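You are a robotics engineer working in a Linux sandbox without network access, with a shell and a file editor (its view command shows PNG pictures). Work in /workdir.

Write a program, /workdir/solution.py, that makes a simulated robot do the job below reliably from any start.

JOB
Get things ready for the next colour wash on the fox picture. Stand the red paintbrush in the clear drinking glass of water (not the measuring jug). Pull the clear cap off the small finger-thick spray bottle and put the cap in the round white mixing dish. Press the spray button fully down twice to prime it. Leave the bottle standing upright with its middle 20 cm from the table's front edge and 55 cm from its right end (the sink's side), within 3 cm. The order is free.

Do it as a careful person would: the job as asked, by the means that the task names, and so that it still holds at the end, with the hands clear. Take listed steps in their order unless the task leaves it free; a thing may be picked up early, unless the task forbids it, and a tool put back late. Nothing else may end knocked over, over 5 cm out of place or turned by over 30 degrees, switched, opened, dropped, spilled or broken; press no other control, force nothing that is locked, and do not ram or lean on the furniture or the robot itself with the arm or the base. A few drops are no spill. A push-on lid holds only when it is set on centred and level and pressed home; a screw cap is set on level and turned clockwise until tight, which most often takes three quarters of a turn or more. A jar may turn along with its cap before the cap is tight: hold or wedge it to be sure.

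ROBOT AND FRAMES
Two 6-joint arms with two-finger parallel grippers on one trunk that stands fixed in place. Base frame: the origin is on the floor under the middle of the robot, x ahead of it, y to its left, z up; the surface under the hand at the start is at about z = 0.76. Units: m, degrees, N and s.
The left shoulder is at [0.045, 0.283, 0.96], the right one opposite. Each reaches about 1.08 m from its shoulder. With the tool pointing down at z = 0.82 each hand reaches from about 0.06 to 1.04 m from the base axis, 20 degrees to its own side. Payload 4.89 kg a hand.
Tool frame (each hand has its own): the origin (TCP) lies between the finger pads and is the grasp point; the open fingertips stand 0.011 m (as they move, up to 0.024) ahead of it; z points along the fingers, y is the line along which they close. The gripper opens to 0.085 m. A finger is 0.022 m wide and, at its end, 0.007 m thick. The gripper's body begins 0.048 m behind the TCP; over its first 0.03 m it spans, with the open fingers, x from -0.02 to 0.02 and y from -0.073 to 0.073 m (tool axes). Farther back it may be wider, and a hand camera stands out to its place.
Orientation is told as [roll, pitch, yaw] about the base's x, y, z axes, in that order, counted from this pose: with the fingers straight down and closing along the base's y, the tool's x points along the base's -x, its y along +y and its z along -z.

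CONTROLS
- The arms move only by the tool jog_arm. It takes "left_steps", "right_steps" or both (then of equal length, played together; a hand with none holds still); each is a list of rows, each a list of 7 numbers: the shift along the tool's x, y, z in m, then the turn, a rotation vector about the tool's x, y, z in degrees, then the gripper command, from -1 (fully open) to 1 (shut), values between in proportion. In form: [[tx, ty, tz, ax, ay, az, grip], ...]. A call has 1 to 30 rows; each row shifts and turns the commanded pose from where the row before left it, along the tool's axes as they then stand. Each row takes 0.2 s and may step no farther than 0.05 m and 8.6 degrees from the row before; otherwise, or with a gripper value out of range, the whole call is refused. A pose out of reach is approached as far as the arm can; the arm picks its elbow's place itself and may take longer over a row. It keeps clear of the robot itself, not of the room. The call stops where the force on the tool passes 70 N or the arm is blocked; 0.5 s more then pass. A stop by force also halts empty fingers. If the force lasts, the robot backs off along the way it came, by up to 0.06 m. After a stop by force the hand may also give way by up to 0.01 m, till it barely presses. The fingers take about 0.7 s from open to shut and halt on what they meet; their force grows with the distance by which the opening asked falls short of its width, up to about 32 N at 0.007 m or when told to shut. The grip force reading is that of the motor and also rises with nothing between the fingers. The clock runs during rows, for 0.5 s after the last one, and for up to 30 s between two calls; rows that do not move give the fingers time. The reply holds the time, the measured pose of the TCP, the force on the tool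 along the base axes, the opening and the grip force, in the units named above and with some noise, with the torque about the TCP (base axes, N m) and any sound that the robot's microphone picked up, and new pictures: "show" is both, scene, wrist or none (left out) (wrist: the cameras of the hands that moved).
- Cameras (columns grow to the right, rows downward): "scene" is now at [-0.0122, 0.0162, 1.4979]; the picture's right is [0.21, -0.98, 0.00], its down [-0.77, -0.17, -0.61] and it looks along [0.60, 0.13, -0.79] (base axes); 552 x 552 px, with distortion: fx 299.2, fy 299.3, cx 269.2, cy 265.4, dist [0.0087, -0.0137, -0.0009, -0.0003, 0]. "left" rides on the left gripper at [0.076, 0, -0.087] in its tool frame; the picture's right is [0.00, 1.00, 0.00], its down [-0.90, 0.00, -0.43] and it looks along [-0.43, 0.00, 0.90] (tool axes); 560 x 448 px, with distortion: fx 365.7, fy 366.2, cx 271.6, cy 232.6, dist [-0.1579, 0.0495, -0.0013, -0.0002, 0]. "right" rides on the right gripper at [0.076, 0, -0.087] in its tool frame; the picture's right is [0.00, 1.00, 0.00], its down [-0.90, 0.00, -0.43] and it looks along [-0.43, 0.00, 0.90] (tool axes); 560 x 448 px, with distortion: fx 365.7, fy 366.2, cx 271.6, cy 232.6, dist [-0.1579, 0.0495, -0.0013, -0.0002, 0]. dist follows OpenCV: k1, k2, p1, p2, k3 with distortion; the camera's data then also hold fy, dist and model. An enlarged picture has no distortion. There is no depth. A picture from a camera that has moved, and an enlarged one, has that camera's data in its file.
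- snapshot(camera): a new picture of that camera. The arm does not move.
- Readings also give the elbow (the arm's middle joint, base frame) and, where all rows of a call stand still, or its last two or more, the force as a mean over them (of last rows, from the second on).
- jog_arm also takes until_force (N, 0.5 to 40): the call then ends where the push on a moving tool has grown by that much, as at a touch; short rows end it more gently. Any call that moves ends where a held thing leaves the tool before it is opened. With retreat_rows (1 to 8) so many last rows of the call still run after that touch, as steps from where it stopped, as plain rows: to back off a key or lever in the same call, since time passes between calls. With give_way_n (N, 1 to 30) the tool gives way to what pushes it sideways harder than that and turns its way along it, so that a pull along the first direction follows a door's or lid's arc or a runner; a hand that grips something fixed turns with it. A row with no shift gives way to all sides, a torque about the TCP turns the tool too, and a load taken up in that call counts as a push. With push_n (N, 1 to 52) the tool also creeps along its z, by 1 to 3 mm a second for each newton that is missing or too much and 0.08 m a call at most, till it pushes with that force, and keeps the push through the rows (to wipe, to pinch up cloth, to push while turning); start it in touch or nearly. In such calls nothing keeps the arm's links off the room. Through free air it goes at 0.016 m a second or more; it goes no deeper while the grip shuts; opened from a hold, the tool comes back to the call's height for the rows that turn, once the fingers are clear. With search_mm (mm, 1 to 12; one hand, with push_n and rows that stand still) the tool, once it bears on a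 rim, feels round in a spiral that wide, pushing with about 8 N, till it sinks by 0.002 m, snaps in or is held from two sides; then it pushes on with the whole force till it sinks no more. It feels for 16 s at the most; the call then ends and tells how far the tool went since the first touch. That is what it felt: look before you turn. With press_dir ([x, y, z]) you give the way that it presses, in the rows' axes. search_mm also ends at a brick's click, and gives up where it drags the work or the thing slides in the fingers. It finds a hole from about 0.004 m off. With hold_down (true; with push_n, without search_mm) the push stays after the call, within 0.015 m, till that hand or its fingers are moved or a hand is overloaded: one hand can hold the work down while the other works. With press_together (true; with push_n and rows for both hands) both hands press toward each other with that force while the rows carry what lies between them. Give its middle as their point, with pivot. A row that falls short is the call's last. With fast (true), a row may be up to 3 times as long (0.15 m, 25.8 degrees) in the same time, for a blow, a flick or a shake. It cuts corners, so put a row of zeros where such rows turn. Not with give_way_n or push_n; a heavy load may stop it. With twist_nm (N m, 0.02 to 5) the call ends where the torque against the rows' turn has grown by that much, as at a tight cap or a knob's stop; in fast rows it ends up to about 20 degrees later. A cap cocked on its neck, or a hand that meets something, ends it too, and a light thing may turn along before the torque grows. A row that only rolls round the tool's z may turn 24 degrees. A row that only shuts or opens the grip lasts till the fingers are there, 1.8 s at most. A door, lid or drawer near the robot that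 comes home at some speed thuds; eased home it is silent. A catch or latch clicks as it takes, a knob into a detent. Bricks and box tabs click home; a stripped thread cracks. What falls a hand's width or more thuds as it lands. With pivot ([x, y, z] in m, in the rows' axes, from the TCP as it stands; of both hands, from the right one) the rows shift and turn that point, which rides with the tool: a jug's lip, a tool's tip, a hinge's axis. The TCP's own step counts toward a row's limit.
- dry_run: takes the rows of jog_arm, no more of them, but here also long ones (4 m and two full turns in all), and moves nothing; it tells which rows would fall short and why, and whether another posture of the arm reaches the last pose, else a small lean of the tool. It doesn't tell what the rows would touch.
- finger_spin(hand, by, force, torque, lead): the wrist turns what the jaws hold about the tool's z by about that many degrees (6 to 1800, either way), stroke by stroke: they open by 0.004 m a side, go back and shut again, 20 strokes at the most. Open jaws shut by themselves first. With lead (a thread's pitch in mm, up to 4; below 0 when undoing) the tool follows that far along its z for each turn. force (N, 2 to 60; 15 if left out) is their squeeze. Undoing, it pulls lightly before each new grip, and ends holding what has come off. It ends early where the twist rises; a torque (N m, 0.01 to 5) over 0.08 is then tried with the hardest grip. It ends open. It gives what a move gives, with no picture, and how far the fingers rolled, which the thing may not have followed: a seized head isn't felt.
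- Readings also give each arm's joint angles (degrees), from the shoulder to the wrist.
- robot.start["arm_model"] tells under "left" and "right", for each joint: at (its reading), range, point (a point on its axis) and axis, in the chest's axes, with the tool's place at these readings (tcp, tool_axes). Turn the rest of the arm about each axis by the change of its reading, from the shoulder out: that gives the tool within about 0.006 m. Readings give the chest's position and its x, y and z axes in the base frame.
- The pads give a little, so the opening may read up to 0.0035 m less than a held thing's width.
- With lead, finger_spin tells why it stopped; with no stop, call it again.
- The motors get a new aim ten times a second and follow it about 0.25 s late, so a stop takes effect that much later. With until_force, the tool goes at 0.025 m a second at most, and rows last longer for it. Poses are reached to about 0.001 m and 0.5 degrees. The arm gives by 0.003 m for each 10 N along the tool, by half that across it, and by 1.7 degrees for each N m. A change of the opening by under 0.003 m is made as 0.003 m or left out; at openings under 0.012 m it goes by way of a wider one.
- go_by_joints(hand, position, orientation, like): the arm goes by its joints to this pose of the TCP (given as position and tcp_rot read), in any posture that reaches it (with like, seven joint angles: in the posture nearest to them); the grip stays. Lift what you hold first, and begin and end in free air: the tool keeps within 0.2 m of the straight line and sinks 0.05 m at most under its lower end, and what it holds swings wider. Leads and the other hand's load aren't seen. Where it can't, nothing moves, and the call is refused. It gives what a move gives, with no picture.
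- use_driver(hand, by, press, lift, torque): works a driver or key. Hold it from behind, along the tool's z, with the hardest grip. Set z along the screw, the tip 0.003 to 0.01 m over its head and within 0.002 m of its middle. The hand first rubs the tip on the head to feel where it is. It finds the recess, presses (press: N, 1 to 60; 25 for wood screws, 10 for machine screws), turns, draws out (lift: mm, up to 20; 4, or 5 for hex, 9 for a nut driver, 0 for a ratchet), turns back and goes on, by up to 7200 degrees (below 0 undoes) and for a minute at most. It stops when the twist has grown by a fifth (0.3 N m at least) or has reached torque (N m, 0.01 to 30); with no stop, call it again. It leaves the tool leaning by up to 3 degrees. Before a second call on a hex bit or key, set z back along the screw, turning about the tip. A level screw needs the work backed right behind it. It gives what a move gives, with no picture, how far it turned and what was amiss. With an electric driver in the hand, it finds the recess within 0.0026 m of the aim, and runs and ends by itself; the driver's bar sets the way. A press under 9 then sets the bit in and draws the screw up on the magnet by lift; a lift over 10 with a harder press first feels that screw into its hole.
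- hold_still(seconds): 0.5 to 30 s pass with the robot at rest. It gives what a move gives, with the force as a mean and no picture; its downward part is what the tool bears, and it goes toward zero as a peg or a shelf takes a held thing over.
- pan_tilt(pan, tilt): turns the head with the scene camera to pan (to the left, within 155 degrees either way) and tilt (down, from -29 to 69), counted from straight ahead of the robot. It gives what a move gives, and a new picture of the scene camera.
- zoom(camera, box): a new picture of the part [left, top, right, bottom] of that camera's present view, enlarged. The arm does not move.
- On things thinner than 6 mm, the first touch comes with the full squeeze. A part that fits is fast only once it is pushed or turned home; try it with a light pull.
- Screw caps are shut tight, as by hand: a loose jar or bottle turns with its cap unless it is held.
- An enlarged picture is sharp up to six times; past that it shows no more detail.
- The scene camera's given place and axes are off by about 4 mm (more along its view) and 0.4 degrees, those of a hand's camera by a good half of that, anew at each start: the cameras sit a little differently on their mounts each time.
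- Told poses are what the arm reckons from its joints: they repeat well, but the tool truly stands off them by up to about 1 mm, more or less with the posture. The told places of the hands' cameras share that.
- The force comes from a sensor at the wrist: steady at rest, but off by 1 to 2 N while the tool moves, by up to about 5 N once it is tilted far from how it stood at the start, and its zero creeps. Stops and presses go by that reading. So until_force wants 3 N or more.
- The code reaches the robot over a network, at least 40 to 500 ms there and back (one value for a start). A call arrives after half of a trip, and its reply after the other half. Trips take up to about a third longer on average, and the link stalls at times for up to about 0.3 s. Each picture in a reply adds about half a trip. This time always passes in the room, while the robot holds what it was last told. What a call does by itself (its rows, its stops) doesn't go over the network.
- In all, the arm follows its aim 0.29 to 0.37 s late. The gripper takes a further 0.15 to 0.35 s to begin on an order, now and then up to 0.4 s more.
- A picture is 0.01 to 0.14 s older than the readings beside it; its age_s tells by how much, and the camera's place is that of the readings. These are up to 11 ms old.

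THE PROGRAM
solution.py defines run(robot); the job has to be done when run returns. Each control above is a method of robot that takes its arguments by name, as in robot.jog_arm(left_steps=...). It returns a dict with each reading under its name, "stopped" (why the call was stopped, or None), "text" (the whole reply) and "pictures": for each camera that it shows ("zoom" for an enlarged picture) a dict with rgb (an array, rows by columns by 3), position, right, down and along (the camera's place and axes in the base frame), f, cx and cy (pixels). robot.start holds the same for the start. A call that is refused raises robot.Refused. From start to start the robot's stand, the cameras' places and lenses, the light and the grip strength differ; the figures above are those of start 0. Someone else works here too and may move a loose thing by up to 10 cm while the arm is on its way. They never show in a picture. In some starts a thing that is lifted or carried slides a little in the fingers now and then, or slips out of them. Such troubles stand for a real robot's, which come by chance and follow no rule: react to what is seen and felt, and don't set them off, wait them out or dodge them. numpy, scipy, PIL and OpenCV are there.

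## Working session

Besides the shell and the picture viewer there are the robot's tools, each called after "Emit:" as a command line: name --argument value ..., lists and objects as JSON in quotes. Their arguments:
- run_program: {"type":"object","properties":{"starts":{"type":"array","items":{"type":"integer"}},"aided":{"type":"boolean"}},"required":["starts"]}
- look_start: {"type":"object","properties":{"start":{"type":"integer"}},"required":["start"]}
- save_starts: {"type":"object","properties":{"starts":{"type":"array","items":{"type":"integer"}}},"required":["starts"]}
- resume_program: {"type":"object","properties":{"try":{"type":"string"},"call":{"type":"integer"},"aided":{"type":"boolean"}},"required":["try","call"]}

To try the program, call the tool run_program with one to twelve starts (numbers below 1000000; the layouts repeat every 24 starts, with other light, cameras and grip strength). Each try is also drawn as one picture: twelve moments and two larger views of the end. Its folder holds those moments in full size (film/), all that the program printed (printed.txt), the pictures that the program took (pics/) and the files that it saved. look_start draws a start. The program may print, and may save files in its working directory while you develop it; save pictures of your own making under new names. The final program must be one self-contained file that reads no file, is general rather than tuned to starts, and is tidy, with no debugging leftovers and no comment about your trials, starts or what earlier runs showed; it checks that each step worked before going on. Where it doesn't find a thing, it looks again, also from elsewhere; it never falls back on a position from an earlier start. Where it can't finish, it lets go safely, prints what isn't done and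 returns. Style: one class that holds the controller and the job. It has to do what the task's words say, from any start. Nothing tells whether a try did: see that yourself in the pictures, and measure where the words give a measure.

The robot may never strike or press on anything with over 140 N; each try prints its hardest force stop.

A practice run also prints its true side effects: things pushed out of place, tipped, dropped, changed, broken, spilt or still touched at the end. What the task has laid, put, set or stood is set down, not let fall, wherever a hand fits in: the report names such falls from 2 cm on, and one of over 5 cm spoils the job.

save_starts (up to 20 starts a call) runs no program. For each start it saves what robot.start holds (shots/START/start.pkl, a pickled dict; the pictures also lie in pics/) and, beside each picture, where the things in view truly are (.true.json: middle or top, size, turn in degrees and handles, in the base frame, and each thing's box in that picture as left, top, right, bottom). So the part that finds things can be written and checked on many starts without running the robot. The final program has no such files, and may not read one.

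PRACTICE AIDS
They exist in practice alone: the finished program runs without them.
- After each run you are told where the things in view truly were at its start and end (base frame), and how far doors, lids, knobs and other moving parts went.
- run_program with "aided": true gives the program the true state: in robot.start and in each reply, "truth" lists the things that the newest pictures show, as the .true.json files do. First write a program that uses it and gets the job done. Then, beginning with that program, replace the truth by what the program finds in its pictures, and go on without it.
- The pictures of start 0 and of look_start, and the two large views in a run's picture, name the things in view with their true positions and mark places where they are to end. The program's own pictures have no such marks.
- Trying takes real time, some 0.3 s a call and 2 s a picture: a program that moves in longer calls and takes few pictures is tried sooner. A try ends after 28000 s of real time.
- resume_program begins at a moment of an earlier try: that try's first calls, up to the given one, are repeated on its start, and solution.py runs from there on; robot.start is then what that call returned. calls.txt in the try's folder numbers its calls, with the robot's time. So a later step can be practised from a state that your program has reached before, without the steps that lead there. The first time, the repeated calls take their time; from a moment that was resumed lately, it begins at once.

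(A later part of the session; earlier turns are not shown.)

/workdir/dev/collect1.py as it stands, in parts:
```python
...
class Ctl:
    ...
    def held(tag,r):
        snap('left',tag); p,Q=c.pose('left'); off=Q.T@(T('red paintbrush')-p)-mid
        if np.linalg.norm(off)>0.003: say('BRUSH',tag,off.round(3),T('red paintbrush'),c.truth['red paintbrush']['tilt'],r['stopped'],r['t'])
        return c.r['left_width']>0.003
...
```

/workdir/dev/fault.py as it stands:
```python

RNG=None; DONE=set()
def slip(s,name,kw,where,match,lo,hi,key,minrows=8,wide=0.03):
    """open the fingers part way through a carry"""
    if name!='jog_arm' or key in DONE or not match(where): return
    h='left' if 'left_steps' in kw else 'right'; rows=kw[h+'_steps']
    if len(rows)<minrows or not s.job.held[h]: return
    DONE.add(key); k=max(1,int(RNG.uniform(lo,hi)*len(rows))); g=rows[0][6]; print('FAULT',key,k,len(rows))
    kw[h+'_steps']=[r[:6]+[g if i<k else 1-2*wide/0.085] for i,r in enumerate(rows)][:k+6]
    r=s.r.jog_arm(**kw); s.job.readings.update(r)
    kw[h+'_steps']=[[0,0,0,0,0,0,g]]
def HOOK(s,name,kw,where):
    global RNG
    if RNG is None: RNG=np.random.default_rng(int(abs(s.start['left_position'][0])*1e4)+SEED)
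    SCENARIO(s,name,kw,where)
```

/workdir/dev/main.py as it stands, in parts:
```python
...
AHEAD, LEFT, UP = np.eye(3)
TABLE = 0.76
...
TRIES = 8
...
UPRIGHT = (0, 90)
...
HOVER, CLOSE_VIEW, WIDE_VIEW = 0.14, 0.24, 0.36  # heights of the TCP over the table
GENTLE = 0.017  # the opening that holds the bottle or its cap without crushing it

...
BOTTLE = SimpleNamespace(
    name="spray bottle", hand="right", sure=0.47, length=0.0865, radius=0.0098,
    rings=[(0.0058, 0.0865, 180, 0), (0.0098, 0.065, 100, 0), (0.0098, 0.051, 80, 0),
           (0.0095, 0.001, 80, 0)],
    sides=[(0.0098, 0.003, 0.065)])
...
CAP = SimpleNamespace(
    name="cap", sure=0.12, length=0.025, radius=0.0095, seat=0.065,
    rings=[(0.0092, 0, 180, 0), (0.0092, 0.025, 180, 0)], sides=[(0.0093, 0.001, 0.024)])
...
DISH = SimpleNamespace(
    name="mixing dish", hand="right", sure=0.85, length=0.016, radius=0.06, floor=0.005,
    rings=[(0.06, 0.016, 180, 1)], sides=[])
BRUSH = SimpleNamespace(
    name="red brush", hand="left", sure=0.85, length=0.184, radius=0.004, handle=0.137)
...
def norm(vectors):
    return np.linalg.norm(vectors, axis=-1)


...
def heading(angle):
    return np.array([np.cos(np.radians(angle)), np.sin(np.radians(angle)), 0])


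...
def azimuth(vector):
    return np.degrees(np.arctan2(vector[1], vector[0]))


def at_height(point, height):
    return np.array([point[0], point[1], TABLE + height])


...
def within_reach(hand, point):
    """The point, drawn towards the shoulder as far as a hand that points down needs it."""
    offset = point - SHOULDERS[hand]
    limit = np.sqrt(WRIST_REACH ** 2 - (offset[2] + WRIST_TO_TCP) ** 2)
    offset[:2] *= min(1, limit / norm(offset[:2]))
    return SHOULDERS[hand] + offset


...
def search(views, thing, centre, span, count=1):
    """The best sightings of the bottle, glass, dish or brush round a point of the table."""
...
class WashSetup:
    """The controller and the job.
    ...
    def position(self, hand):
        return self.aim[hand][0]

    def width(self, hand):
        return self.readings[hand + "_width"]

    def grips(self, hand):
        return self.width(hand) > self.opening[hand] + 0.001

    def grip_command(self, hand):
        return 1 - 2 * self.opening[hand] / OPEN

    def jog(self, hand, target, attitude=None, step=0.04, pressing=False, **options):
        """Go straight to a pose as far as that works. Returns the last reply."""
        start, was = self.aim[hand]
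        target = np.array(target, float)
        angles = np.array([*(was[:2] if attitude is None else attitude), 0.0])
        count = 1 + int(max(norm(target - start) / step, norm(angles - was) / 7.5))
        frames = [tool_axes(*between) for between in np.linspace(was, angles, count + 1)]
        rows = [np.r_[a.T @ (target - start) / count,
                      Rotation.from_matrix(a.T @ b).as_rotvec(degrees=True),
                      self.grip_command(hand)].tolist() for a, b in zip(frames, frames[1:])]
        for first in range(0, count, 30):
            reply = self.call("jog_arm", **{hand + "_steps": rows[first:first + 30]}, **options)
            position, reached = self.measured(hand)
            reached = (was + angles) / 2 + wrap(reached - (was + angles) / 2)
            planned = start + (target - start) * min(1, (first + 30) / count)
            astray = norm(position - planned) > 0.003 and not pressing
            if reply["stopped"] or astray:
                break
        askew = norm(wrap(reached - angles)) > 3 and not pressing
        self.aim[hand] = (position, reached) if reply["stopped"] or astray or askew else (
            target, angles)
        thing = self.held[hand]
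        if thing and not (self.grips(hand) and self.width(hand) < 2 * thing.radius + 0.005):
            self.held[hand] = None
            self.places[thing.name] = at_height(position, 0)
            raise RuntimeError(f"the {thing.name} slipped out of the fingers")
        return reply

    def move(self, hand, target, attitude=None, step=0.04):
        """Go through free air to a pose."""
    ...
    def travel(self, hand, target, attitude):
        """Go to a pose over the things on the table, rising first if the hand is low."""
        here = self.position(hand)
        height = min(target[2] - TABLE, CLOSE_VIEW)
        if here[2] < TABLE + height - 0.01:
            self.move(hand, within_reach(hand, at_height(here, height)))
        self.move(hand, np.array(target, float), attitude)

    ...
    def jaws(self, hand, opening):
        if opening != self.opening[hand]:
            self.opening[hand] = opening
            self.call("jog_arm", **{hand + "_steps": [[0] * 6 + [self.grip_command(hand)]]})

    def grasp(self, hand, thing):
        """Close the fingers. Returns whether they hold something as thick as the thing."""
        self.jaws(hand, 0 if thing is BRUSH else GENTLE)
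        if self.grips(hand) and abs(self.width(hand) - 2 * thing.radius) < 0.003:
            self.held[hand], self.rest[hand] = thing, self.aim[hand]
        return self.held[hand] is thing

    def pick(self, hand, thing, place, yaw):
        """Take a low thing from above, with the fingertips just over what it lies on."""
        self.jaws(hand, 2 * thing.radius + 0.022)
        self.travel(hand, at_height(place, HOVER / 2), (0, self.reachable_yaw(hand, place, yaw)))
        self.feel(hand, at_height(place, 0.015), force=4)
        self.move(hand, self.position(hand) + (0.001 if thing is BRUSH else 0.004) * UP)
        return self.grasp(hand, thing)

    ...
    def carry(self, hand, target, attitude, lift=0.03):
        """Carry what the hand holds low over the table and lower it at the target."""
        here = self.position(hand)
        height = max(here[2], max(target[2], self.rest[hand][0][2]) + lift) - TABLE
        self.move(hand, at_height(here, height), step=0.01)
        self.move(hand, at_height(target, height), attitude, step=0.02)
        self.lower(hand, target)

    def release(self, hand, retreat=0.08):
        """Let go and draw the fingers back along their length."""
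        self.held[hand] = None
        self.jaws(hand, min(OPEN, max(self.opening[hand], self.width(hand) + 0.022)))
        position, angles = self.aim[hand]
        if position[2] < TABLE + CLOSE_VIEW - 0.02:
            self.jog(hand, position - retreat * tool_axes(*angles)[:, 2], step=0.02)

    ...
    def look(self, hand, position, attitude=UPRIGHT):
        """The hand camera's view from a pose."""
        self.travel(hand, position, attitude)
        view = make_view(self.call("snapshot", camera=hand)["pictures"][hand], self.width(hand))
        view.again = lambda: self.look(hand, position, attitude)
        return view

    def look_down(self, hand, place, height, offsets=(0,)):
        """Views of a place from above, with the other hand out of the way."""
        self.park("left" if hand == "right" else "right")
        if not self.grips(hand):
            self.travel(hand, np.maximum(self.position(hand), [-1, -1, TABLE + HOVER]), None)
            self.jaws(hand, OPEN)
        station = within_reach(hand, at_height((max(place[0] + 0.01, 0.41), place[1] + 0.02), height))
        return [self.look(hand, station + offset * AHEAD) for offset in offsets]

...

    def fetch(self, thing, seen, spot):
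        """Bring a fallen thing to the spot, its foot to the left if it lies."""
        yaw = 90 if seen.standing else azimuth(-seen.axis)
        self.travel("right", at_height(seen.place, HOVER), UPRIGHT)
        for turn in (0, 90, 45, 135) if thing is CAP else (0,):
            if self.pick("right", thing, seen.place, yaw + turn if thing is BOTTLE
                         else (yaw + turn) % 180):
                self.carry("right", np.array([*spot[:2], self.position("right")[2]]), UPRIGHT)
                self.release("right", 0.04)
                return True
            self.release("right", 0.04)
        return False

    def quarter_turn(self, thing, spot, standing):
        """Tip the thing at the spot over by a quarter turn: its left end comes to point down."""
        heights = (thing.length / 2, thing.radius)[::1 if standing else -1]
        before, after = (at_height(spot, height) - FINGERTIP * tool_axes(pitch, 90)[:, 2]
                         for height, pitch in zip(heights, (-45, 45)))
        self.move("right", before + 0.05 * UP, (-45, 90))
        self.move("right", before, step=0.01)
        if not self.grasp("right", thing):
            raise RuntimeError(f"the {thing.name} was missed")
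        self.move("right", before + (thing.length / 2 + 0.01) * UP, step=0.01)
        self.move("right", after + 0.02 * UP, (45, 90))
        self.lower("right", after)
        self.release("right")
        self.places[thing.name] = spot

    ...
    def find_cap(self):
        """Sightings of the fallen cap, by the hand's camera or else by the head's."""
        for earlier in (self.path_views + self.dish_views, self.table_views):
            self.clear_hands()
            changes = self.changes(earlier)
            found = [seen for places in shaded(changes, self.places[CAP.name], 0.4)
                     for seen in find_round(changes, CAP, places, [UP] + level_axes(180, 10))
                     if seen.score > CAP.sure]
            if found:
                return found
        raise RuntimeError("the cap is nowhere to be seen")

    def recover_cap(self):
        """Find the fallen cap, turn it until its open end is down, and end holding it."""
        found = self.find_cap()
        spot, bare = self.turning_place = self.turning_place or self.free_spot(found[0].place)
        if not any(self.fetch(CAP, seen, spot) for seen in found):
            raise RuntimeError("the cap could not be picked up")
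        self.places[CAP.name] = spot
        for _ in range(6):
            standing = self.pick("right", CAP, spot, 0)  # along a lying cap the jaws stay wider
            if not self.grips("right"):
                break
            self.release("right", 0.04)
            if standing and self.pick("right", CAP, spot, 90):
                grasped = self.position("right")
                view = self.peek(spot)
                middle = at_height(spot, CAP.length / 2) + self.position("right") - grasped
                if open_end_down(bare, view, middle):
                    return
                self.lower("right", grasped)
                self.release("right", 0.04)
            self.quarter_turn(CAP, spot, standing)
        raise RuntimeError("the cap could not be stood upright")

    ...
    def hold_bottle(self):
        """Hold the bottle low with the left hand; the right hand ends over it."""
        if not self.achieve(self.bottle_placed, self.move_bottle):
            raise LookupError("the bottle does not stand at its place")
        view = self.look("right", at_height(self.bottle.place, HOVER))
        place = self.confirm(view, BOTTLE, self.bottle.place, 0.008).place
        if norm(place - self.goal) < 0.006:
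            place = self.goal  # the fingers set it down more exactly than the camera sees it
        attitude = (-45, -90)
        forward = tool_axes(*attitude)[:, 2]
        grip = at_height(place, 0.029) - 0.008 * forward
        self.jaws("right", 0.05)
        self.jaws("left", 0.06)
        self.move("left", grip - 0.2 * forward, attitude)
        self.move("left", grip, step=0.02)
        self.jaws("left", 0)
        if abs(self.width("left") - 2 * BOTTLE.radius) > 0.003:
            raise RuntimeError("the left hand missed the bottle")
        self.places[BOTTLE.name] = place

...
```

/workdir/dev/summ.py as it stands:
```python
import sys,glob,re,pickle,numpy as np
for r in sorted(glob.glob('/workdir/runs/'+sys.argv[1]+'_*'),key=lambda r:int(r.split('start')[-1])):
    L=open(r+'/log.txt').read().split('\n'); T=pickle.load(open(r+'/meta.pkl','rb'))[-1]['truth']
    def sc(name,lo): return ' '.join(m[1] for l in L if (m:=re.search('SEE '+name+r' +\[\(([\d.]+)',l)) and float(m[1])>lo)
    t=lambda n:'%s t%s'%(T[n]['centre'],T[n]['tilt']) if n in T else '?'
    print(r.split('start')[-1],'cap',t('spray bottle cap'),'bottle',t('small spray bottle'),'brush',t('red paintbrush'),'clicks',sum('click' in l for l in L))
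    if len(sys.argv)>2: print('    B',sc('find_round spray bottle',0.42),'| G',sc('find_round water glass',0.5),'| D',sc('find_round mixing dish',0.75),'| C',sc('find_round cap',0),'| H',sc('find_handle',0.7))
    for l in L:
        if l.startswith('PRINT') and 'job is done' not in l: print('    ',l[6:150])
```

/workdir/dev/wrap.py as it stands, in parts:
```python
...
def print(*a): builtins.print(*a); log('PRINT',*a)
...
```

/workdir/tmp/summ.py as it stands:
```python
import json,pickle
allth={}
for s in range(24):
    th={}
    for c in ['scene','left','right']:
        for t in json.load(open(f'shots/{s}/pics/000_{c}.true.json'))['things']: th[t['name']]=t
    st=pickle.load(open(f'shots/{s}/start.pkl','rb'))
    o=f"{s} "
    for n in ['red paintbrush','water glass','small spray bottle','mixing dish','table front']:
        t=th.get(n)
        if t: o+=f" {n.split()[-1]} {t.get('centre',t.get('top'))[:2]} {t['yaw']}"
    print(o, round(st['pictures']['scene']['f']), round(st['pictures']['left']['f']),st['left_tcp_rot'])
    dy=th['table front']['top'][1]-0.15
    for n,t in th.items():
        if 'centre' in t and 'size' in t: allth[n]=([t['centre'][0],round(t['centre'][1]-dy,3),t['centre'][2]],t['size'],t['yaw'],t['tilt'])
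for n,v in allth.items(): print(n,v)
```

View /workdir/tmp/m.png

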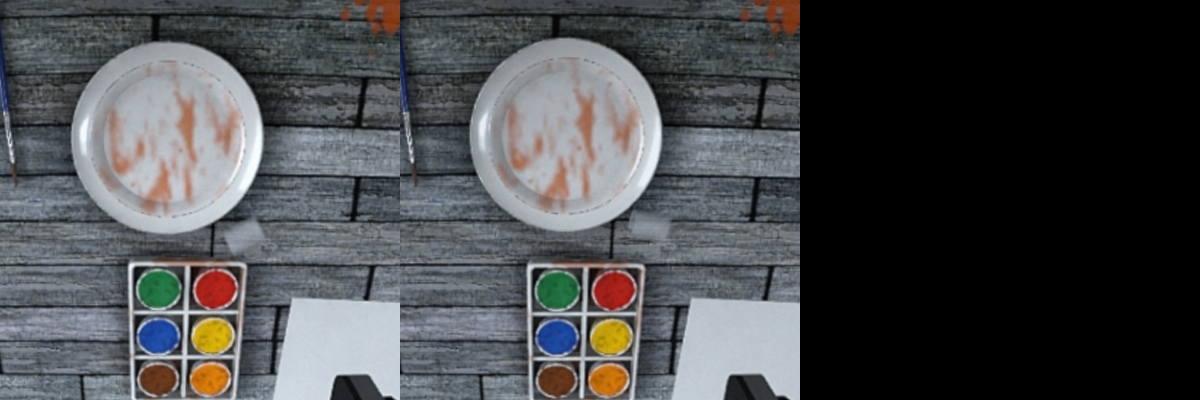

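```bash
cd /workdir && python3 - <<'EOF'
s=open('dev/main.py').read()
def rep(a,b):
    global s
    assert s.count(a)==1,(s.count(a),a); s=s.replace(a,b)
def between(a,b,new):
    global s
    i=s.index(a); j=s.index(b,i); s=s[:i]+new+s[j:]
rep('''        thing = self.held[hand]
        if thing and not (self.grips(hand) and self.width(hand) < 2 * thing.radius + 0.005):
''','''        thing = self.held[hand]
        if thing and not self.holds(hand, thing):
''')
rep('''    def grip_command(self, hand):''','''    def holds(self, hand, thing):
        """Whether the fingers grip something as thick as the thing, or the cap by its ends."""
        widest = thing.length if thing is CAP else 2 * thing.radius
        return self.grips(hand) and 2 * thing.radius - 0.004 < self.width(hand) < widest + 0.003

    def grip_command(self, hand):''')
rep('''        """Close the fingers. Returns whether they hold something as thick as the thing."""
        self.jaws(hand, 0 if thing is BRUSH else GENTLE)
        if self.grips(hand) and abs(self.width(hand) - 2 * thing.radius) < 0.003:
''','''        """Close the fingers. Returns whether they hold the thing."""
        self.jaws(hand, 0 if thing is BRUSH else GENTLE)
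        if self.holds(hand, thing):
''')
rep('''        if abs(self.width("left") - 2 * BOTTLE.radius) > 0.003:
''','''        if not self.holds("left", BOTTLE):
''')
between("    def fetch(","    def quarter_turn(",'''    def gripped_by_ends(self):
        return self.width("right") > CAP.radius + CAP.length / 2

    def fetch(self, thing, seen, spot):
        """Bring a fallen thing to the spot, its foot to the left if it lies."""
        along = 90 if seen.standing else azimuth(-seen.axis)
        self.travel("right", at_height(seen.place, HOVER), UPRIGHT)
        for yaw in [(along + turn) % 180 for turn in (0, 90, 45, 135)] if thing is CAP else [along]:
            picked = self.pick("right", thing, seen.place, yaw)
            if picked:
                self.carry("right", np.array([*spot[:2], self.position("right")[2]]),
                           (0, 0) if self.gripped_by_ends() else UPRIGHT)
            self.release("right", 0.04)
            if picked:
                return True
        return False

''')
rep('''                     if seen.score > CAP.sure]
''','''                     if seen.score > CAP.sure and not on_dish_rim(seen.place)]
''')
rep('''        """Sightings of the fallen cap, by the hand's camera or else by the head's."""
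''','''        """Sightings of the fallen cap, by the hand's camera or else by the head's."""
        def on_dish_rim(place):
            return -0.018 < norm(place - self.places[DISH.name]) - DISH.radius < 0.007

''')
rep('''            standing = self.pick("right", CAP, spot, 0)  # along a lying cap the jaws stay wider
            if not self.grips("right"):
                break
            self.release("right", 0.04)
''','''            if not self.pick("right", CAP, spot, 0):
                break
            standing = not self.gripped_by_ends()
            self.release("right", 0.04)
''')
rep('''        station = within_reach(hand, at_height((max(place[0] + 0.01, 0.41), place[1] + 0.02), height))
''','''        over = np.maximum(place + [0.01, 0.02, 0], [NEAREST_VIEW, -1, 0])
        station = within_reach(hand, at_height(over, height))
''')
rep('''GENTLE = 0.017''','''NEAREST_VIEW = 0.41  # the least x over which a hand looks down
GENTLE = 0.017''')
open('dev/main.py','w').write(s)
EOF
grep -n "held thing left\|pick_brush" runs/020_start3[35]/log.txt | grep -v PIC | cut -c1-170 | head -20; grep -n "FAULT brush" -A3 runs/020_start3*/log.txt | cut -c1-170; grep "SEE find_handle" runs/020_start3[35]/log.txt | cut -c1-150
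```

```text
runs/020_start33/log.txt:125:93 t165 l 1 [0.7919, -0.0183, 0.9992] [-0.1, -0.2, 90.0] F [-0.7, -0.4, 0.4] w 0.0853   move<travel<look_down<close_views<locate<pick_brush<m
runs/020_start33/log.txt:126:94 t167 l 9 [0.438, 0.0384, 0.9981] [-0.3, -0.2, 90.0] F [-0.9, 0.2, 0.2] w 0.0853   move<travel<look<look_down<close_views<locate<pick_brush
runs/020_start33/log.txt:128:96 t169 l 4 [0.5588, 0.0378, 0.9987] [0.0, -0.2, 90.0] F [-1.1, -0.2, 0.4] w 0.0853   move<travel<look<look_down<close_views<locate<pick_brus
runs/020_start33/log.txt:132:98 t172 l 8 [0.5267, 0.0105, 0.8984] [0.2, -0.4, 33.4] F [-0.7, -0.1, 0.8] w 0.0853   move<travel<look<pick_brush<move_brush
runs/020_start33/log.txt:135:100 t174 l 1 [0.5268, 0.0106, 0.8984] [0.2, -0.3, 33.5] F [-0.5, 0.0, 0.6] w 0.0305   jaws<pick<pick_brush<move_brush
runs/020_start33/log.txt:136:101 t175 l 2 [0.5291, 0.0138, 0.8291] [0.2, -0.3, 33.0] F [-0.3, 0.1, 0.8] w 0.0305   move<travel<pick<pick_brush<move_brush
runs/020_start33/log.txt:137:102 t178 l 12 [0.529, 0.014, 0.7834] [0.2, -0.3, 33.0] F [-0.9, 0.0, 1.6] w 0.0305  stopped in row 12 (left hand): the force on the to feel<p
runs/020_start33/log.txt:138:103 t179 l 1 [0.5291, 0.0139, 0.7846] [0.2, -0.3, 33.0] F [-0.7, 0.0, 0.7] w 0.0305   move<pick<pick_brush<move_brush
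runs/020_start33/log.txt:139:104 t181 l 1 [0.5292, 0.014, 0.7847] [-0.2, -0.1, 33.0] F [-0.6, -0.1, 0.6] w 0.0067   jaws<grasp<pick<pick_brush<move_brush
runs/020_start33/log.txt:155:116 t204 l 1 [0.7939, -0.0171, 0.9993] [0.1, 0.0, 90.0] F [-0.5, 0.3, 0.8] w 0.0853   move<travel<look_down<close_views<locate<pick_brush<mov
runs/020_start33/log.txt:156:117 t206 l 10 [0.4201, 0.0029, 1.001] [-0.1, 0.0, 90.0] F [-0.2, -0.3, 0.8] w 0.0853   move<travel<look<look_down<close_views<locate<pick_bru
runs/020_start33/log.txt:158:119 t208 l 4 [0.5405, 0.0034, 1.0001] [0.2, 0.0, 90.0] F [-0.4, 0.0, 0.1] w 0.0853   move<travel<look<look_down<close_views<locate<pick_brush
runs/020_start33/log.txt:162:121 t210 l 5 [0.5115, -0.0336, 0.901] [0.3, -0.1, 60.1] F [-0.1, 0.0, 0.7] w 0.0853   move<travel<look<pick_brush<move_brush
runs/020_start33/log.txt:165:123 t213 l 1 [0.5114, -0.0336, 0.901] [0.3, -0.1, 60.2] F [-0.1, 0.2, 0.9] w 0.0305   jaws<pick<pick_brush<move_brush
runs/020_start33/log.txt:166:124 t214 l 2 [0.5127, -0.0324, 0.8302] [0.3, -0.1, 59.7] F [-0.4, 0.2, 0.5] w 0.0305   move<travel<pick<pick_brush<move_brush
runs/020_start33/log.txt:167:125 t217 l 12 [0.5124, -0.0323, 0.7835] [0.3, -0.1, 59.7] F [-0.8, 0.3, 1.3] w 0.0305  stopped in row 12 (left hand): the force on the to fee
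runs/020_start33/log.txt:168:126 t218 l 1 [0.5128, -0.0322, 0.7846] [0.0, 0.3, 59.7] F [-0.5, 0.3, 0.4] w 0.0305   move<pick<pick_brush<move_brush
runs/020_start33/log.txt:169:127 t219 l 1 [0.5128, -0.0322, 0.7846] [0.0, 0.3, 59.7] F [-0.6, 0.3, 0.4] w 0.0067   jaws<grasp<pick<pick_brush<move_brush
runs/020_start35/log.txt:132:98 t184 l 1 [0.7952, -0.0127, 1.0024] [-0.2, 0.0, 90.0] F [-0.2, 0.0, 0.2] w 0.0851   move<travel<look_down<close_views<locate<pick_brush<mov
runs/020_start35/log.txt:133:99 t186 l 10 [0.4351, 0.0493, 1.0002] [-0.4, 0.0, 90.0] F [0.2, 0.1, 0.1] w 0.0851   move<travel<look<look_down<close_views<locate<pick_brush
runs/020_start32/log.txt:1963:PRINT FAULT brush 8 14
runs/020_start32/log.txt-1964-1392 t3518 l 1 [0.5292, 0.0171, 1.0103] [0.4, 61.7, 95.2] F [0.7, 5.5, -1.2] w 0.0   move<move_brush
runs/020_start32/log.txt-1965-PRINT Trouble: the red brush slipped out of the fingers.
runs/020_start32/log.txt-1966-1393 t3520 l 1 [0.5292, 0.0171, 1.0103] [0.4, 61.7, 95.2] F [0.7, 5.8, -0.9] w 0.022   jaws<release<clear_hands
--
runs/020_start33/log.txt:141:PRINT FAULT brush 4 14
runs/020_start33/log.txt-142-106 t186 l 1 [0.529, -0.0163, 0.9519] [-0.4, 41.1, 73.8] F [0.9, 1.5, 1.6] w 0.0   move<move_brush
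runs/020_start33/log.txt-143-PRINT Trouble: the red brush slipped out of the fingers.
runs/020_start33/log.txt-144-107 t188 l 1 [0.529, -0.0163, 0.9519] [-0.4, 41.1, 73.8] F [0.9, 1.4, 1.5] w 0.0219   jaws<release<clear_hands
--
runs/020_start34/log.txt:2084:PRINT FAULT brush 8 14
runs/020_start34/log.txt-2085-1480 t3376 l 1 [0.5324, 0.0182, 1.0103] [0.1, 61.8, 94.9] F [-1.3, -0.8, -2.4] w 0.0   move<move_brush
runs/020_start34/log.txt-2086-PRINT Trouble: the red brush slipped out of the fingers.
runs/020_start34/log.txt-2087-1481 t3378 l 1 [0.5324, 0.0182, 1.0102] [0.1, 61.8, 94.9] F [-1.2, -0.6, -2.7] w 0.022   jaws<release<clear_hands
--
runs/020_start35/log.txt:148:PRINT FAULT brush 11 14
runs/020_start35/log.txt-149-111 t208 l 1 [0.5322, -0.0342, 1.0394] [-0.7, 72.3, 104.3] F [-0.8, -0.8, -0.4] w 0.0   move<move_brush
runs/020_start35/log.txt-150-PRINT Trouble: the red brush slipped out of the fingers.
runs/020_start35/log.txt-151-112 t209 l 1 [0.5322, -0.0342, 1.0393] [-0.7, 72.3, 104.3] F [-0.9, -0.8, -0.4] w 0.0218   jaws<release<clear_hands
runs/020_start33/log.txt:   SEE find_handle  [(0.4, [0.873, -0.633, 0.764], [0.82, -0.57, 0.0])] 0.4s
runs/020_start33/log.txt:   SEE find_handle  [(0.94, [0.549, 0.018, 0.764], [0.84, 0.54, 0.0])] 0.4s
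runs/020_start33/log.txt:   SEE find_handle  [(0.91, [0.552, 0.02, 0.764], [0.84, 0.54, 0.0])] 2.5s
runs/020_start33/log.txt:   SEE find_handle  [(0.25, [0.63, -0.546, 0.764], [-0.34, 0.94, 0.0])] 0.3s
runs/020_start33/log.txt:   SEE find_handle  [(0.95, [0.549, 0.018, 0.764], [0.84, 0.54, 0.0])] 0.4s
runs/020_start33/log.txt:   SEE find_handle  [(0.62, [0.665, 0.22, 0.764], [0.56, -0.83, 0.0])] 0.4s
runs/020_start33/log.txt:   SEE find_handle  [(0.94, [0.541, 0.021, 0.764], [0.82, 0.57, 0.0])] 0.3s
runs/020_start33/log.txt:   SEE find_handle  [(0.95, [0.542, 0.02, 0.764], [0.83, 0.55, 0.0])] 0.3s
runs/020_start33/log.txt:   SEE find_handle  [(0.95, [0.544, 0.023, 0.764], [0.84, 0.54, 0.0])] 0.1s
runs/020_start33/log.txt:   SEE find_handle  [(0.94, [0.52, -0.0173, 0.764], [0.5, 0.87, 0.0])] 0.2s
runs/020_start33/log.txt:   SEE find_handle  [(0.92, [0.522, -0.0193, 0.764], [0.49, 0.87, 0.0])] 0.3s
runs/020_start33/log.txt:   SEE find_handle  [(0.94, [0.522, -0.0163, 0.764], [0.51, 0.86, 0.0])] 0.2s
runs/020_start33/log.txt:   SEE find_handle  [(1.01, [0.7985, -0.0675, 1.014], [-0.08, 0.3, -0.95])] 0.3s
runs/020_start35/log.txt:   SEE find_handle  [(0.25, [0.624, -0.532, 0.764], [-0.37, 0.93, 0.0])] 0.6s
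runs/020_start35/log.txt:   SEE find_handle  [(0.96, [0.543, 0.028, 0.764], [0.83, 0.55, 0.0])] 0.5s
runs/020_start35/log.txt:   SEE find_handle  [(0.99, [0.545, 0.029, 0.764], [0.83, 0.55, 0.0])] 2.1s
runs/020_start35/log.txt:   SEE find_handle  [(0.25, [0.603, -0.473, 0.764], [0.33, -0.95, 0.0])] 0.2s
runs/020_start35/log.txt:   SEE find_handle  [(0.95, [0.545, 0.029, 0.764], [0.84, 0.54, 0.0])] 0.3s
runs/020_start35/log.txt:   SEE find_handle  [(0.62, [0.663, 0.22, 0.764], [0.6, -0.8, 0.0])] 0.4s
runs/020_start35/log.txt:   SEE find_handle  [(0.95, [0.542, 0.026, 0.764], [0.83, 0.56, 0.0])] 0.4s
runs/020_start35/log.txt:   SEE find_handle  [(0.96, [0.543, 0.026, 0.764], [0.83, 0.55, 0.0])] 0.5s
runs/020_start35/log.txt:   SEE find_handle  [(0.95, [0.547, 0.023, 0.764], [0.83, 0.55, 0.0])] 0.2s
runs/020_start35/log.txt:   SEE find_handle  [(0.61, [0.5552, -0.0962, 0.764], [0.29, -0.96, 0.0])] 0.4s
runs/020_start35/log.txt:   SEE find_handle  [(0.58, [0.5562, -0.0962, 0.764], [0.31, -0.95, 0.0])] 0.3s
runs/020_start35/log.txt:   SEE find_handle  [(0.95, [0.5682, -0.1402, 0.764], [-0.28, 0.96, 0.0])] 0.5s
runs/020_start35/log.txt:   SEE find_handle  [(0.97, [0.5692, -0.1372, 0.764], [-0.3, 0.95, 0.0])] 0.5s
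runs/020_start35/log.txt:   SEE find_handle  [(0.96, [0.5682, -0.1382, 0.764], [-0.3, 0.95, 0.0])] 0.1s
runs/020_start35/log.txt:   SEE find_handle  [(1.01, [0.7955, -0.0573, 1.0118], [-0.08, 0.31, -0.95])] 0.4s
```

```bash
cd /workdir && for r in runs/01[789]_* runs/022_*; do echo $r $(grep "feel<lower<carry<move_cap" $r/log.txt | tail -1 | cut -c1-110); done; sed -n '/def move_cap/,/def cap_in_dish/p' dev/main.py
```

```text
runs/017_start2 80 t114 r 10 [0.7513, -0.3719, 0.7922] [0.0, 0.0, 90.1] F [-0.6, -0.2, 1.3] w 0.0192 stopped in row 8 (right
runs/018_start17 81 t132 r 10 [0.7483, -0.4205, 0.7923] [-0.1, -0.2, 90.4] F [0.7, 0.0, 1.2] w 0.0192 stopped in row 8 (right
runs/018_start20 80 t122 r 10 [0.7504, -0.3708, 0.7979] [-0.1, 0.4, 90.0] F [-0.6, -0.1, 1.4] w 0.0192 stopped in row 7 (right
runs/018_start24 81 t141 r 10 [0.7501, -0.3194, 0.7926] [0.1, -0.1, 90.1] F [0.5, -0.2, 0.3] w 0.0192 stopped in row 8 (right
runs/018_start25 81 t119 r 10 [0.7527, -0.4224, 0.7967] [-0.2, 0.3, 90.1] F [-0.3, 0.0, 0.8] w 0.0192 stopped in row 7 (right
runs/018_start26 80 t127 r 10 [0.7494, -0.3721, 0.7925] [-0.1, 0.1, 90.0] F [0.9, 0.3, 1.8] w 0.0191 stopped in row 8 (right h
runs/018_start27 80 t121 r 10 [0.7501, -0.3204, 0.7919] [0.2, 0.0, 89.8] F [0.8, -0.6, 1.3] w 0.0193 stopped in row 8 (right h
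runs/018_start28 81 t127 r 10 [0.7486, -0.4188, 0.7927] [0.1, 0.1, 90.1] F [0.2, 0.3, 1.7] w 0.0192 stopped in row 8 (right ha
runs/018_start29 80 t115 r 10 [0.7509, -0.372, 0.7913] [0.2, -0.1, 89.9] F [0.2, -0.2, 1.4] w 0.0191 stopped in row 8 (right h
runs/018_start30 81 t122 r 10 [0.749, -0.3201, 0.7941] [-0.3, 0.0, 90.1] F [0.5, 0.3, 0.7] w 0.0191 stopped in row 8 (right ha
runs/018_start31 80 t116 r 10 [0.7521, -0.4185, 0.792] [-0.1, 0.0, 89.9] F [-0.3, 0.0, 1.4] w 0.0192 stopped in row 8 (right h
runs/019_start20 189 t334 r 10 [0.7519, -0.3685, 0.7906] [-0.1, -0.1, 90.2] F [-0.5, 0.7, 0.6] w 0.0192 stopped in row 8 (righ
runs/019_start25 144 t225 r 10 [0.7535, -0.4194, 0.7914] [0.1, -0.1, 89.9] F [-0.5, -0.7, 1.1] w 0.0192 stopped in row 8 (righ
runs/019_start26 144 t245 r 10 [0.7522, -0.3719, 0.7916] [0.0, 0.3, 89.9] F [-0.2, 0.4, 1.8] w 0.0191 stopped in row 8 (right
runs/019_start28
runs/022_start26 201 t374 r 10 [0.7521, -0.3686, 0.7914] [-0.1, 0.1, 90.4] F [-0.3, 0.4, 1.3] w 0.0218 stopped in row 8 (right
runs/022_start37 193 t397 r 10 [0.7493, -0.4216, 0.7915] [0.0, 0.0, 90.0] F [0.2, 0.3, 0.9] w 0.0192 stopped in row 8 (right h
runs/022_start38 192 t355 r 10 [0.7522, -0.3744, 0.7911] [-0.1, 0.3, 89.7] F [-0.4, 0.1, 1.1] w 0.0216 stopped in row 8 (right
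runs/022_start39
    def move_cap(self):
        self.cap_set_down = False
        if self.cap_on:
            self.pull_cap()
        else:
            self.recover_cap()
        height = self.rest["right"][0][2] - TABLE
        self.move("right", at_height(self.position("right"), height + 0.033), step=0.02)
        for _ in range(TRIES):
            dish = self.places[DISH.name]
            station = at_height(dish + 0.025 * LEFT, height + 0.033)
            self.move("right", station, UPRIGHT, step=0.02)
            found = search([self.look("right", station)], DISH, dish, 0.005)
            if found and found[0].score > 0.65 * DISH.sure:
                break
            self.dish_views = self.locate(DISH).views
        else:
            raise RuntimeError("the dish keeps moving")
        self.carry("right", at_height(dish, height + DISH.floor), UPRIGHT, 0.02)
        self.places[CAP.name], self.cap_set_down = dish, True
        self.release("right")

    def cap_in_dish(self):
```

```bash
cd /workdir && for s in 26 38; do grep -A400 "FAULT blind" runs/022_start$s/log.txt | grep -v "PIC\|park\|look<\|jaws<pick\|release\|move<pick\|move<travel" | cut -c1-170 | head -32; echo; done; python3 dev/summ.py 022
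```

```text
PRINT FAULT blind [[0.635, -0.254, 0.76], [0.992, -0.299, 0.76], [0.717, -0.47, 0.76]]
   SEE find_round cap [(0.57, [0.6539, -0.2618, 0.76], [-0.87, 0.5, 0.0])] 0.9s
   SEE find_round cap [(0.52, [0.6514, -0.2603, 0.76], [0.0, 0.0, 1.0])] 0.9s
156 t290 r 1 [0.4138, -0.2799, 0.9997] [0.0, -0.1, 90.0] F [-0.1, -0.2, -0.4] w 0.0191   jaws<free_spot<recover_cap<move_cap
164 t304 r 12 [0.6541, -0.2618, 0.7829] [0.1, -0.2, 150.1] F [-0.5, 0.1, 1.2] w 0.0413  stopped in row 12 (right hand): the force on the t feel<pick<fetch<recover_cap<mov
166 t307 r 1 [0.6539, -0.2628, 0.7871] [0.1, -0.1, 150.1] F [-0.2, 0.4, 0.0] w 0.0222   jaws<grasp<pick<fetch<recover_cap<move_cap
171 t318 r 12 [0.6541, -0.2628, 0.7829] [-0.1, 0.1, 59.9] F [-0.2, 0.4, 1.3] w 0.0413  stopped in row 12 (right hand): the force on the t feel<pick<fetch<recover_cap<move
173 t322 r 1 [0.6539, -0.2628, 0.7872] [-0.2, 0.1, 59.9] F [0.1, 0.2, 0.1] w 0.0218   jaws<grasp<pick<fetch<recover_cap<move_cap
174 t324 r 4 [0.6539, -0.2627, 0.8166] [-0.2, 0.1, 59.9] F [0.4, 0.3, -0.4] w 0.0218   move<carry<fetch<recover_cap<move_cap
175 t327 r 13 [0.4039, -0.2996, 0.8164] [-0.1, -0.3, 89.9] F [-0.1, 0.0, 0.5] w 0.0218   move<carry<fetch<recover_cap<move_cap
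176 t330 r 11 [0.4044, -0.2999, 0.7865] [0.0, -0.2, 90.0] F [0.0, 0.0, 1.3] w 0.0218  stopped in row 9 (right hand): the force on the to feel<lower<carry<fetch<recover_ca
181 t341 r 12 [0.4043, -0.2999, 0.7823] [-0.1, -0.3, -0.1] F [0.3, 0.3, 1.3] w 0.0413  stopped in row 12 (right hand): the force on the t feel<pick<recover_cap<move_cap
183 t344 r 1 [0.4042, -0.2997, 0.7867] [-0.1, -0.3, -0.1] F [0.0, 0.2, 0.2] w 0.0218   jaws<grasp<pick<recover_cap<move_cap
188 t356 r 12 [0.4042, -0.3, 0.7824] [0.2, 0.0, 89.9] F [-1.0, 0.4, 1.8] w 0.041  stopped in row 12 (right hand): the force on the t feel<pick<recover_cap<move_cap
190 t359 r 1 [0.4045, -0.2999, 0.7866] [0.2, 0.1, 89.9] F [0.1, 0.1, 0.2] w 0.0218   jaws<grasp<pick<recover_cap<move_cap
   SEE open_end_down  True 0.0s
195 t363 r 1 [0.4039, -0.2999, 0.8193] [0.2, 0.1, 90.4] F [-0.1, 0.0, 0.4] w 0.0218   move<move_cap
196 t368 r 18 [0.7511, -0.3435, 0.8192] [-0.1, 0.1, 90.4] F [0.0, 0.4, 0.2] w 0.0218   move<move_cap
   SEE find_round mixing dish [(0.89, [0.752, -0.37, 0.76], [0.0, 0.0, 1.0])] 0.0s
199 t370 r 1 [0.7518, -0.3436, 0.8192] [-0.1, 0.1, 90.4] F [-0.2, 0.4, 0.2] w 0.0218   move<carry<move_cap
200 t372 r 2 [0.7517, -0.3684, 0.8191] [-0.1, 0.1, 90.4] F [-0.6, 0.8, -0.1] w 0.0218   move<carry<move_cap
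201 t374 r 10 [0.7521, -0.3686, 0.7914] [-0.1, 0.1, 90.4] F [-0.3, 0.4, 1.3] w 0.0218  stopped in row 8 (right hand): the force on the to feel<lower<carry<move_cap
204 t379 r 1 [0.7517, -0.3683, 0.8711] [-0.1, 0.1, 90.4] F [0.0, -0.1, 0.4] w 0.085   jaws<changes<cap_in_dish
   SEE find_round cap [(0.24, [0.7555, -0.367, 0.765], [0.0, 0.0, 1.0])] 0.1s
   SEE find_round cap [(0.15, [0.7475, -0.3695, 0.765], [0.94, 0.34, 0.0])] 0.3s
   SEE find_round spray bottle [(0.7, [0.4284, -0.0474, 0.76], [0.0, 0.0, 1.0])] 0.5s
PRINT The job is done.

PRINT FAULT blind [[0.54, -0.173, 0.76], [0.972, -0.433, 0.76]]
   SEE find_round cap [(0.71, [0.5565, -0.175, 0.76], [0.0, 0.0, 1.0])] 0.9s
   SEE find_round cap [(0.23, [0.306, -0.527, 0.76], [0.0, 0.0, 1.0])] 0.8s
   SEE find_round cap [(0.2, [0.308, -0.503, 0.76], [0.0, 1.0, 0.0])] 0.9s
154 t287 r 1 [0.4145, -0.283, 1.0001] [-0.1, 0.0, 89.9] F [0.2, -0.3, 0.0] w 0.0188   jaws<free_spot<recover_cap<move_cap
162 t300 r 12 [0.5561, -0.175, 0.7828] [0.0, 0.0, 89.9] F [0.0, 0.3, 1.4] w 0.0408  stopped in row 12 (right hand): the force on the t feel<pick<fetch<recover_cap<move_ca
164 t304 r 1 [0.5559, -0.1751, 0.7867] [-0.1, 0.0, 89.9] F [-0.3, -0.3, 2.3] w 0.0216   jaws<grasp<pick<fetch<recover_cap<move_cap
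165 t306 r 4 [0.5564, -0.175, 0.8165] [-0.1, 0.0, 89.9] F [-0.3, 0.1, -0.8] w 0.0216   move<carry<fetch<recover_cap<move_cap
166 t308 r 10 [0.4047, -0.3031, 0.8153] [-0.1, 0.0, 89.9] F [0.2, 0.4, 0.4] w 0.0216   move<carry<fetch<recover_cap<move_cap
167 t311 r 11 [0.4053, -0.303, 0.7863] [0.0, 0.0, 89.9] F [0.7, 0.1, 0.3] w 0.0216  stopped in row 9 (right hand): the force on the to feel<lower<carry<fetch<recover_cap<
172 t322 r 12 [0.4037, -0.303, 0.7826] [-0.2, 0.0, 0.2] F [0.1, -0.2, 1.4] w 0.0408  stopped in row 12 (right hand): the force on the t feel<pick<recover_cap<move_cap
174 t325 r 1 [0.4045, -0.303, 0.7864] [0.2, 0.0, 0.2] F [0.2, -0.3, -0.7] w 0.0216   jaws<grasp<pick<recover_cap<move_cap
179 t336 r 12 [0.4046, -0.3033, 0.7823] [0.0, -0.2, 90.3] F [0.5, -0.3, 1.1] w 0.0408  stopped in row 12 (right hand): the force on the t feel<pick<recover_cap<move_cap
181 t340 r 1 [0.4055, -0.3034, 0.7862] [-0.1, -0.2, 90.2] F [0.2, 0.0, -0.5] w 0.0216   jaws<grasp<pick<recover_cap<move_cap
   SEE open_end_down  True 0.0s
186 t344 r 1 [0.4039, -0.3033, 0.8189] [-0.1, 0.3, 89.7] F [0.2, 0.4, 0.1] w 0.0216   move<move_cap
187 t348 r 18 [0.7518, -0.3493, 0.8201] [-0.1, 0.3, 89.7] F [-0.1, -0.1, -0.7] w 0.0216   move<move_cap
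   SEE find_round mixing dish [(0.71, [0.752, -0.372, 0.76], [0.0, 0.0, 1.0])] 0.0s
190 t351 r 1 [0.7517, -0.3494, 0.8202] [-0.1, 0.3, 89.7] F [-0.2, 0.1, -0.4] w 0.0216   move<carry<move_cap
191 t352 r 2 [0.752, -0.3744, 0.8201] [-0.1, 0.2, 89.7] F [0.1, 0.4, -0.1] w 0.0216   move<carry<move_cap
192 t355 r 10 [0.7522, -0.3744, 0.7911] [-0.1, 0.3, 89.7] F [-0.4, 0.1, 1.1] w 0.0216  stopped in row 8 (right hand): the force on the to feel<lower<carry<move_cap
195 t361 r 1 [0.7517, -0.3743, 0.8706] [-0.1, 0.3, 89.7] F [-0.2, 0.1, -0.3] w 0.0853   jaws<changes<cap_in_dish
   SEE find_round cap [(0.48, [0.756, -0.3765, 0.765], [0.0, 0.0, 1.0])] 0.1s
   SEE find_round cap [(0.25, [0.747, -0.378, 0.765], [0.94, 0.34, 0.0])] 0.3s
   SEE find_round spray bottle [(0.67, [0.426, -0.0547, 0.76], [0.0, 0.0, 1.0])] 0.5s
PRINT The job is done.

26 cap [0.752, -0.368, 0.777] t0 bottle [0.426, -0.048, 0.798] t0 brush [0.563, 0.083, 0.764] t91 clicks 0
     FAULT bottle 7 18
     Trouble: the spray bottle slipped out of the fingers.
     FAULT cap 11 19
     Trouble: the cap slipped out of the fingers.
     FAULT blind [[0.635, -0.254, 0.76], [0.992, -0.299, 0.76], [0.717, -0.47, 0.76]]
37 cap [0.749, -0.422, 0.777] t0 bottle [0.415, -0.103, 0.798] t0 brush [0.563, 0.033, 0.764] t91 clicks 0
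     FAULT bottle 14 19
     Trouble: the spray bottle slipped out of the fingers.
     FAULT cap 10 19
     Trouble: the cap slipped out of the fingers.
     FAULT blind [[0.603, -0.285, 0.76], [0.974, -0.522, 0.76], [0.734, -0.302, 0.76]]
38 cap [0.752, -0.374, 0.777] t0 bottle [0.423, -0.053, 0.798] t0 brush [0.563, 0.083, 0.764] t91 clicks 0
     FAULT bottle 15 18
     Trouble: the spray bottle slipped out of the fingers.
     FAULT cap 5 19
     Trouble: the cap slipped out of the fingers.
     FAULT blind [[0.54, -0.173, 0.76], [0.972, -0.433, 0.76]]
39 cap [0.697, -0.363, 0.77] t90 bottle [0.428, -0.098, 0.798] t0 brush [0.563, 0.033, 0.764] t91 clicks 0
     FAULT bottle 8 18
     Trouble: the spray bottle slipped out of the fingers.
     FAULT cap 14 19
     Trouble: the cap slipped out of the fingers.
     FAULT blind [[0.702, -0.351, 0.76]]
     Trouble: the cap could not be picked up.
     Trouble: the cap could not be picked up.
     Trouble: the cap slipped out of the fingers.
     Trouble: the cap slipped out of the fingers.
     Trouble: the cap could not be picked up.
```

```bash
cd /workdir && python3 - <<'EOF'
s=open('dev/main.py').read()
def rep(a,b):
    global s
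    assert s.count(a)==1,(s.count(a),a); s=s.replace(a,b)
def between(a,b,new):
    global s
    i=s.index(a); j=s.index(b,i); s=s[:i]+new+s[j:]
rep("self.width(\"right\") > CAP.radius + CAP.length / 2","self.width(\"right\") > CAP.length - 0.0015")
rep('''        """Whether the fingers grip something as thick as the thing, or the cap by its ends."""
        widest = thing.length if thing is CAP else 2 * thing.radius
        return self.grips(hand) and 2 * thing.radius - 0.004 < self.width(hand) < widest + 0.003
''','''        """Whether the fingers grip something that is no wider than the thing."""
        widest = thing.length if thing is CAP else 2 * thing.radius
        return self.grips(hand) and self.width(hand) < widest + 0.003
''')
between('''        height = self.rest["right"][0][2] - TABLE
''','''    def cap_in_dish''','''        height = self.rest["right"][0][2] - TABLE
        for rechecked in range(TRIES):
            dish = self.places[DISH.name]
            station = at_height(dish + 0.025 * LEFT, height + 0.033)
            self.move("right", at_height(self.position("right"), height + 0.033), step=0.02)
            self.move("right", station, UPRIGHT, step=0.02)
            found = search([self.look("right", station)], DISH, dish, 0.005)
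            if found and found[0].score > 0.65 * DISH.sure:
                self.carry("right", at_height(dish, height + DISH.floor), UPRIGHT, 0.02)
                on_floor = self.position("right")[2] > TABLE + height + DISH.floor / 2
                if on_floor or rechecked:
                    break
            self.dish_views = self.locate(DISH).views
        else:
            raise RuntimeError("the dish keeps moving")
        self.places[CAP.name], self.cap_set_down = dish, True
        self.release("right")

''')
open('dev/main.py','w').write(s)
EOF
cat > tmp/sc.py <<'EOF'
SEED=4
def SCENARIO(s,name,kw,where): pass
_locate=WashSetup.locate
def locate(self,thing):
    seen=_locate(self,thing)
    if thing.name not in DONE:
        DONE.add(thing.name); a=RNG.uniform(0,360); d=RNG.uniform(0.02,0.1)
        if thing is BOTTLE: a=RNG.uniform(150,300)
        seen.place=self.places[thing.name]=seen.place+d*heading(a); print('FAULT moved',thing.name,round(d,3),round(a))
    return seen
WashSetup.locate=locate
LIMIT=330
EOF
cat dev/main.py dev/wrap.py dev/fault.py tmp/sc.py > solution.py; python3 -c "import solution"
```

```text
(no output)
```

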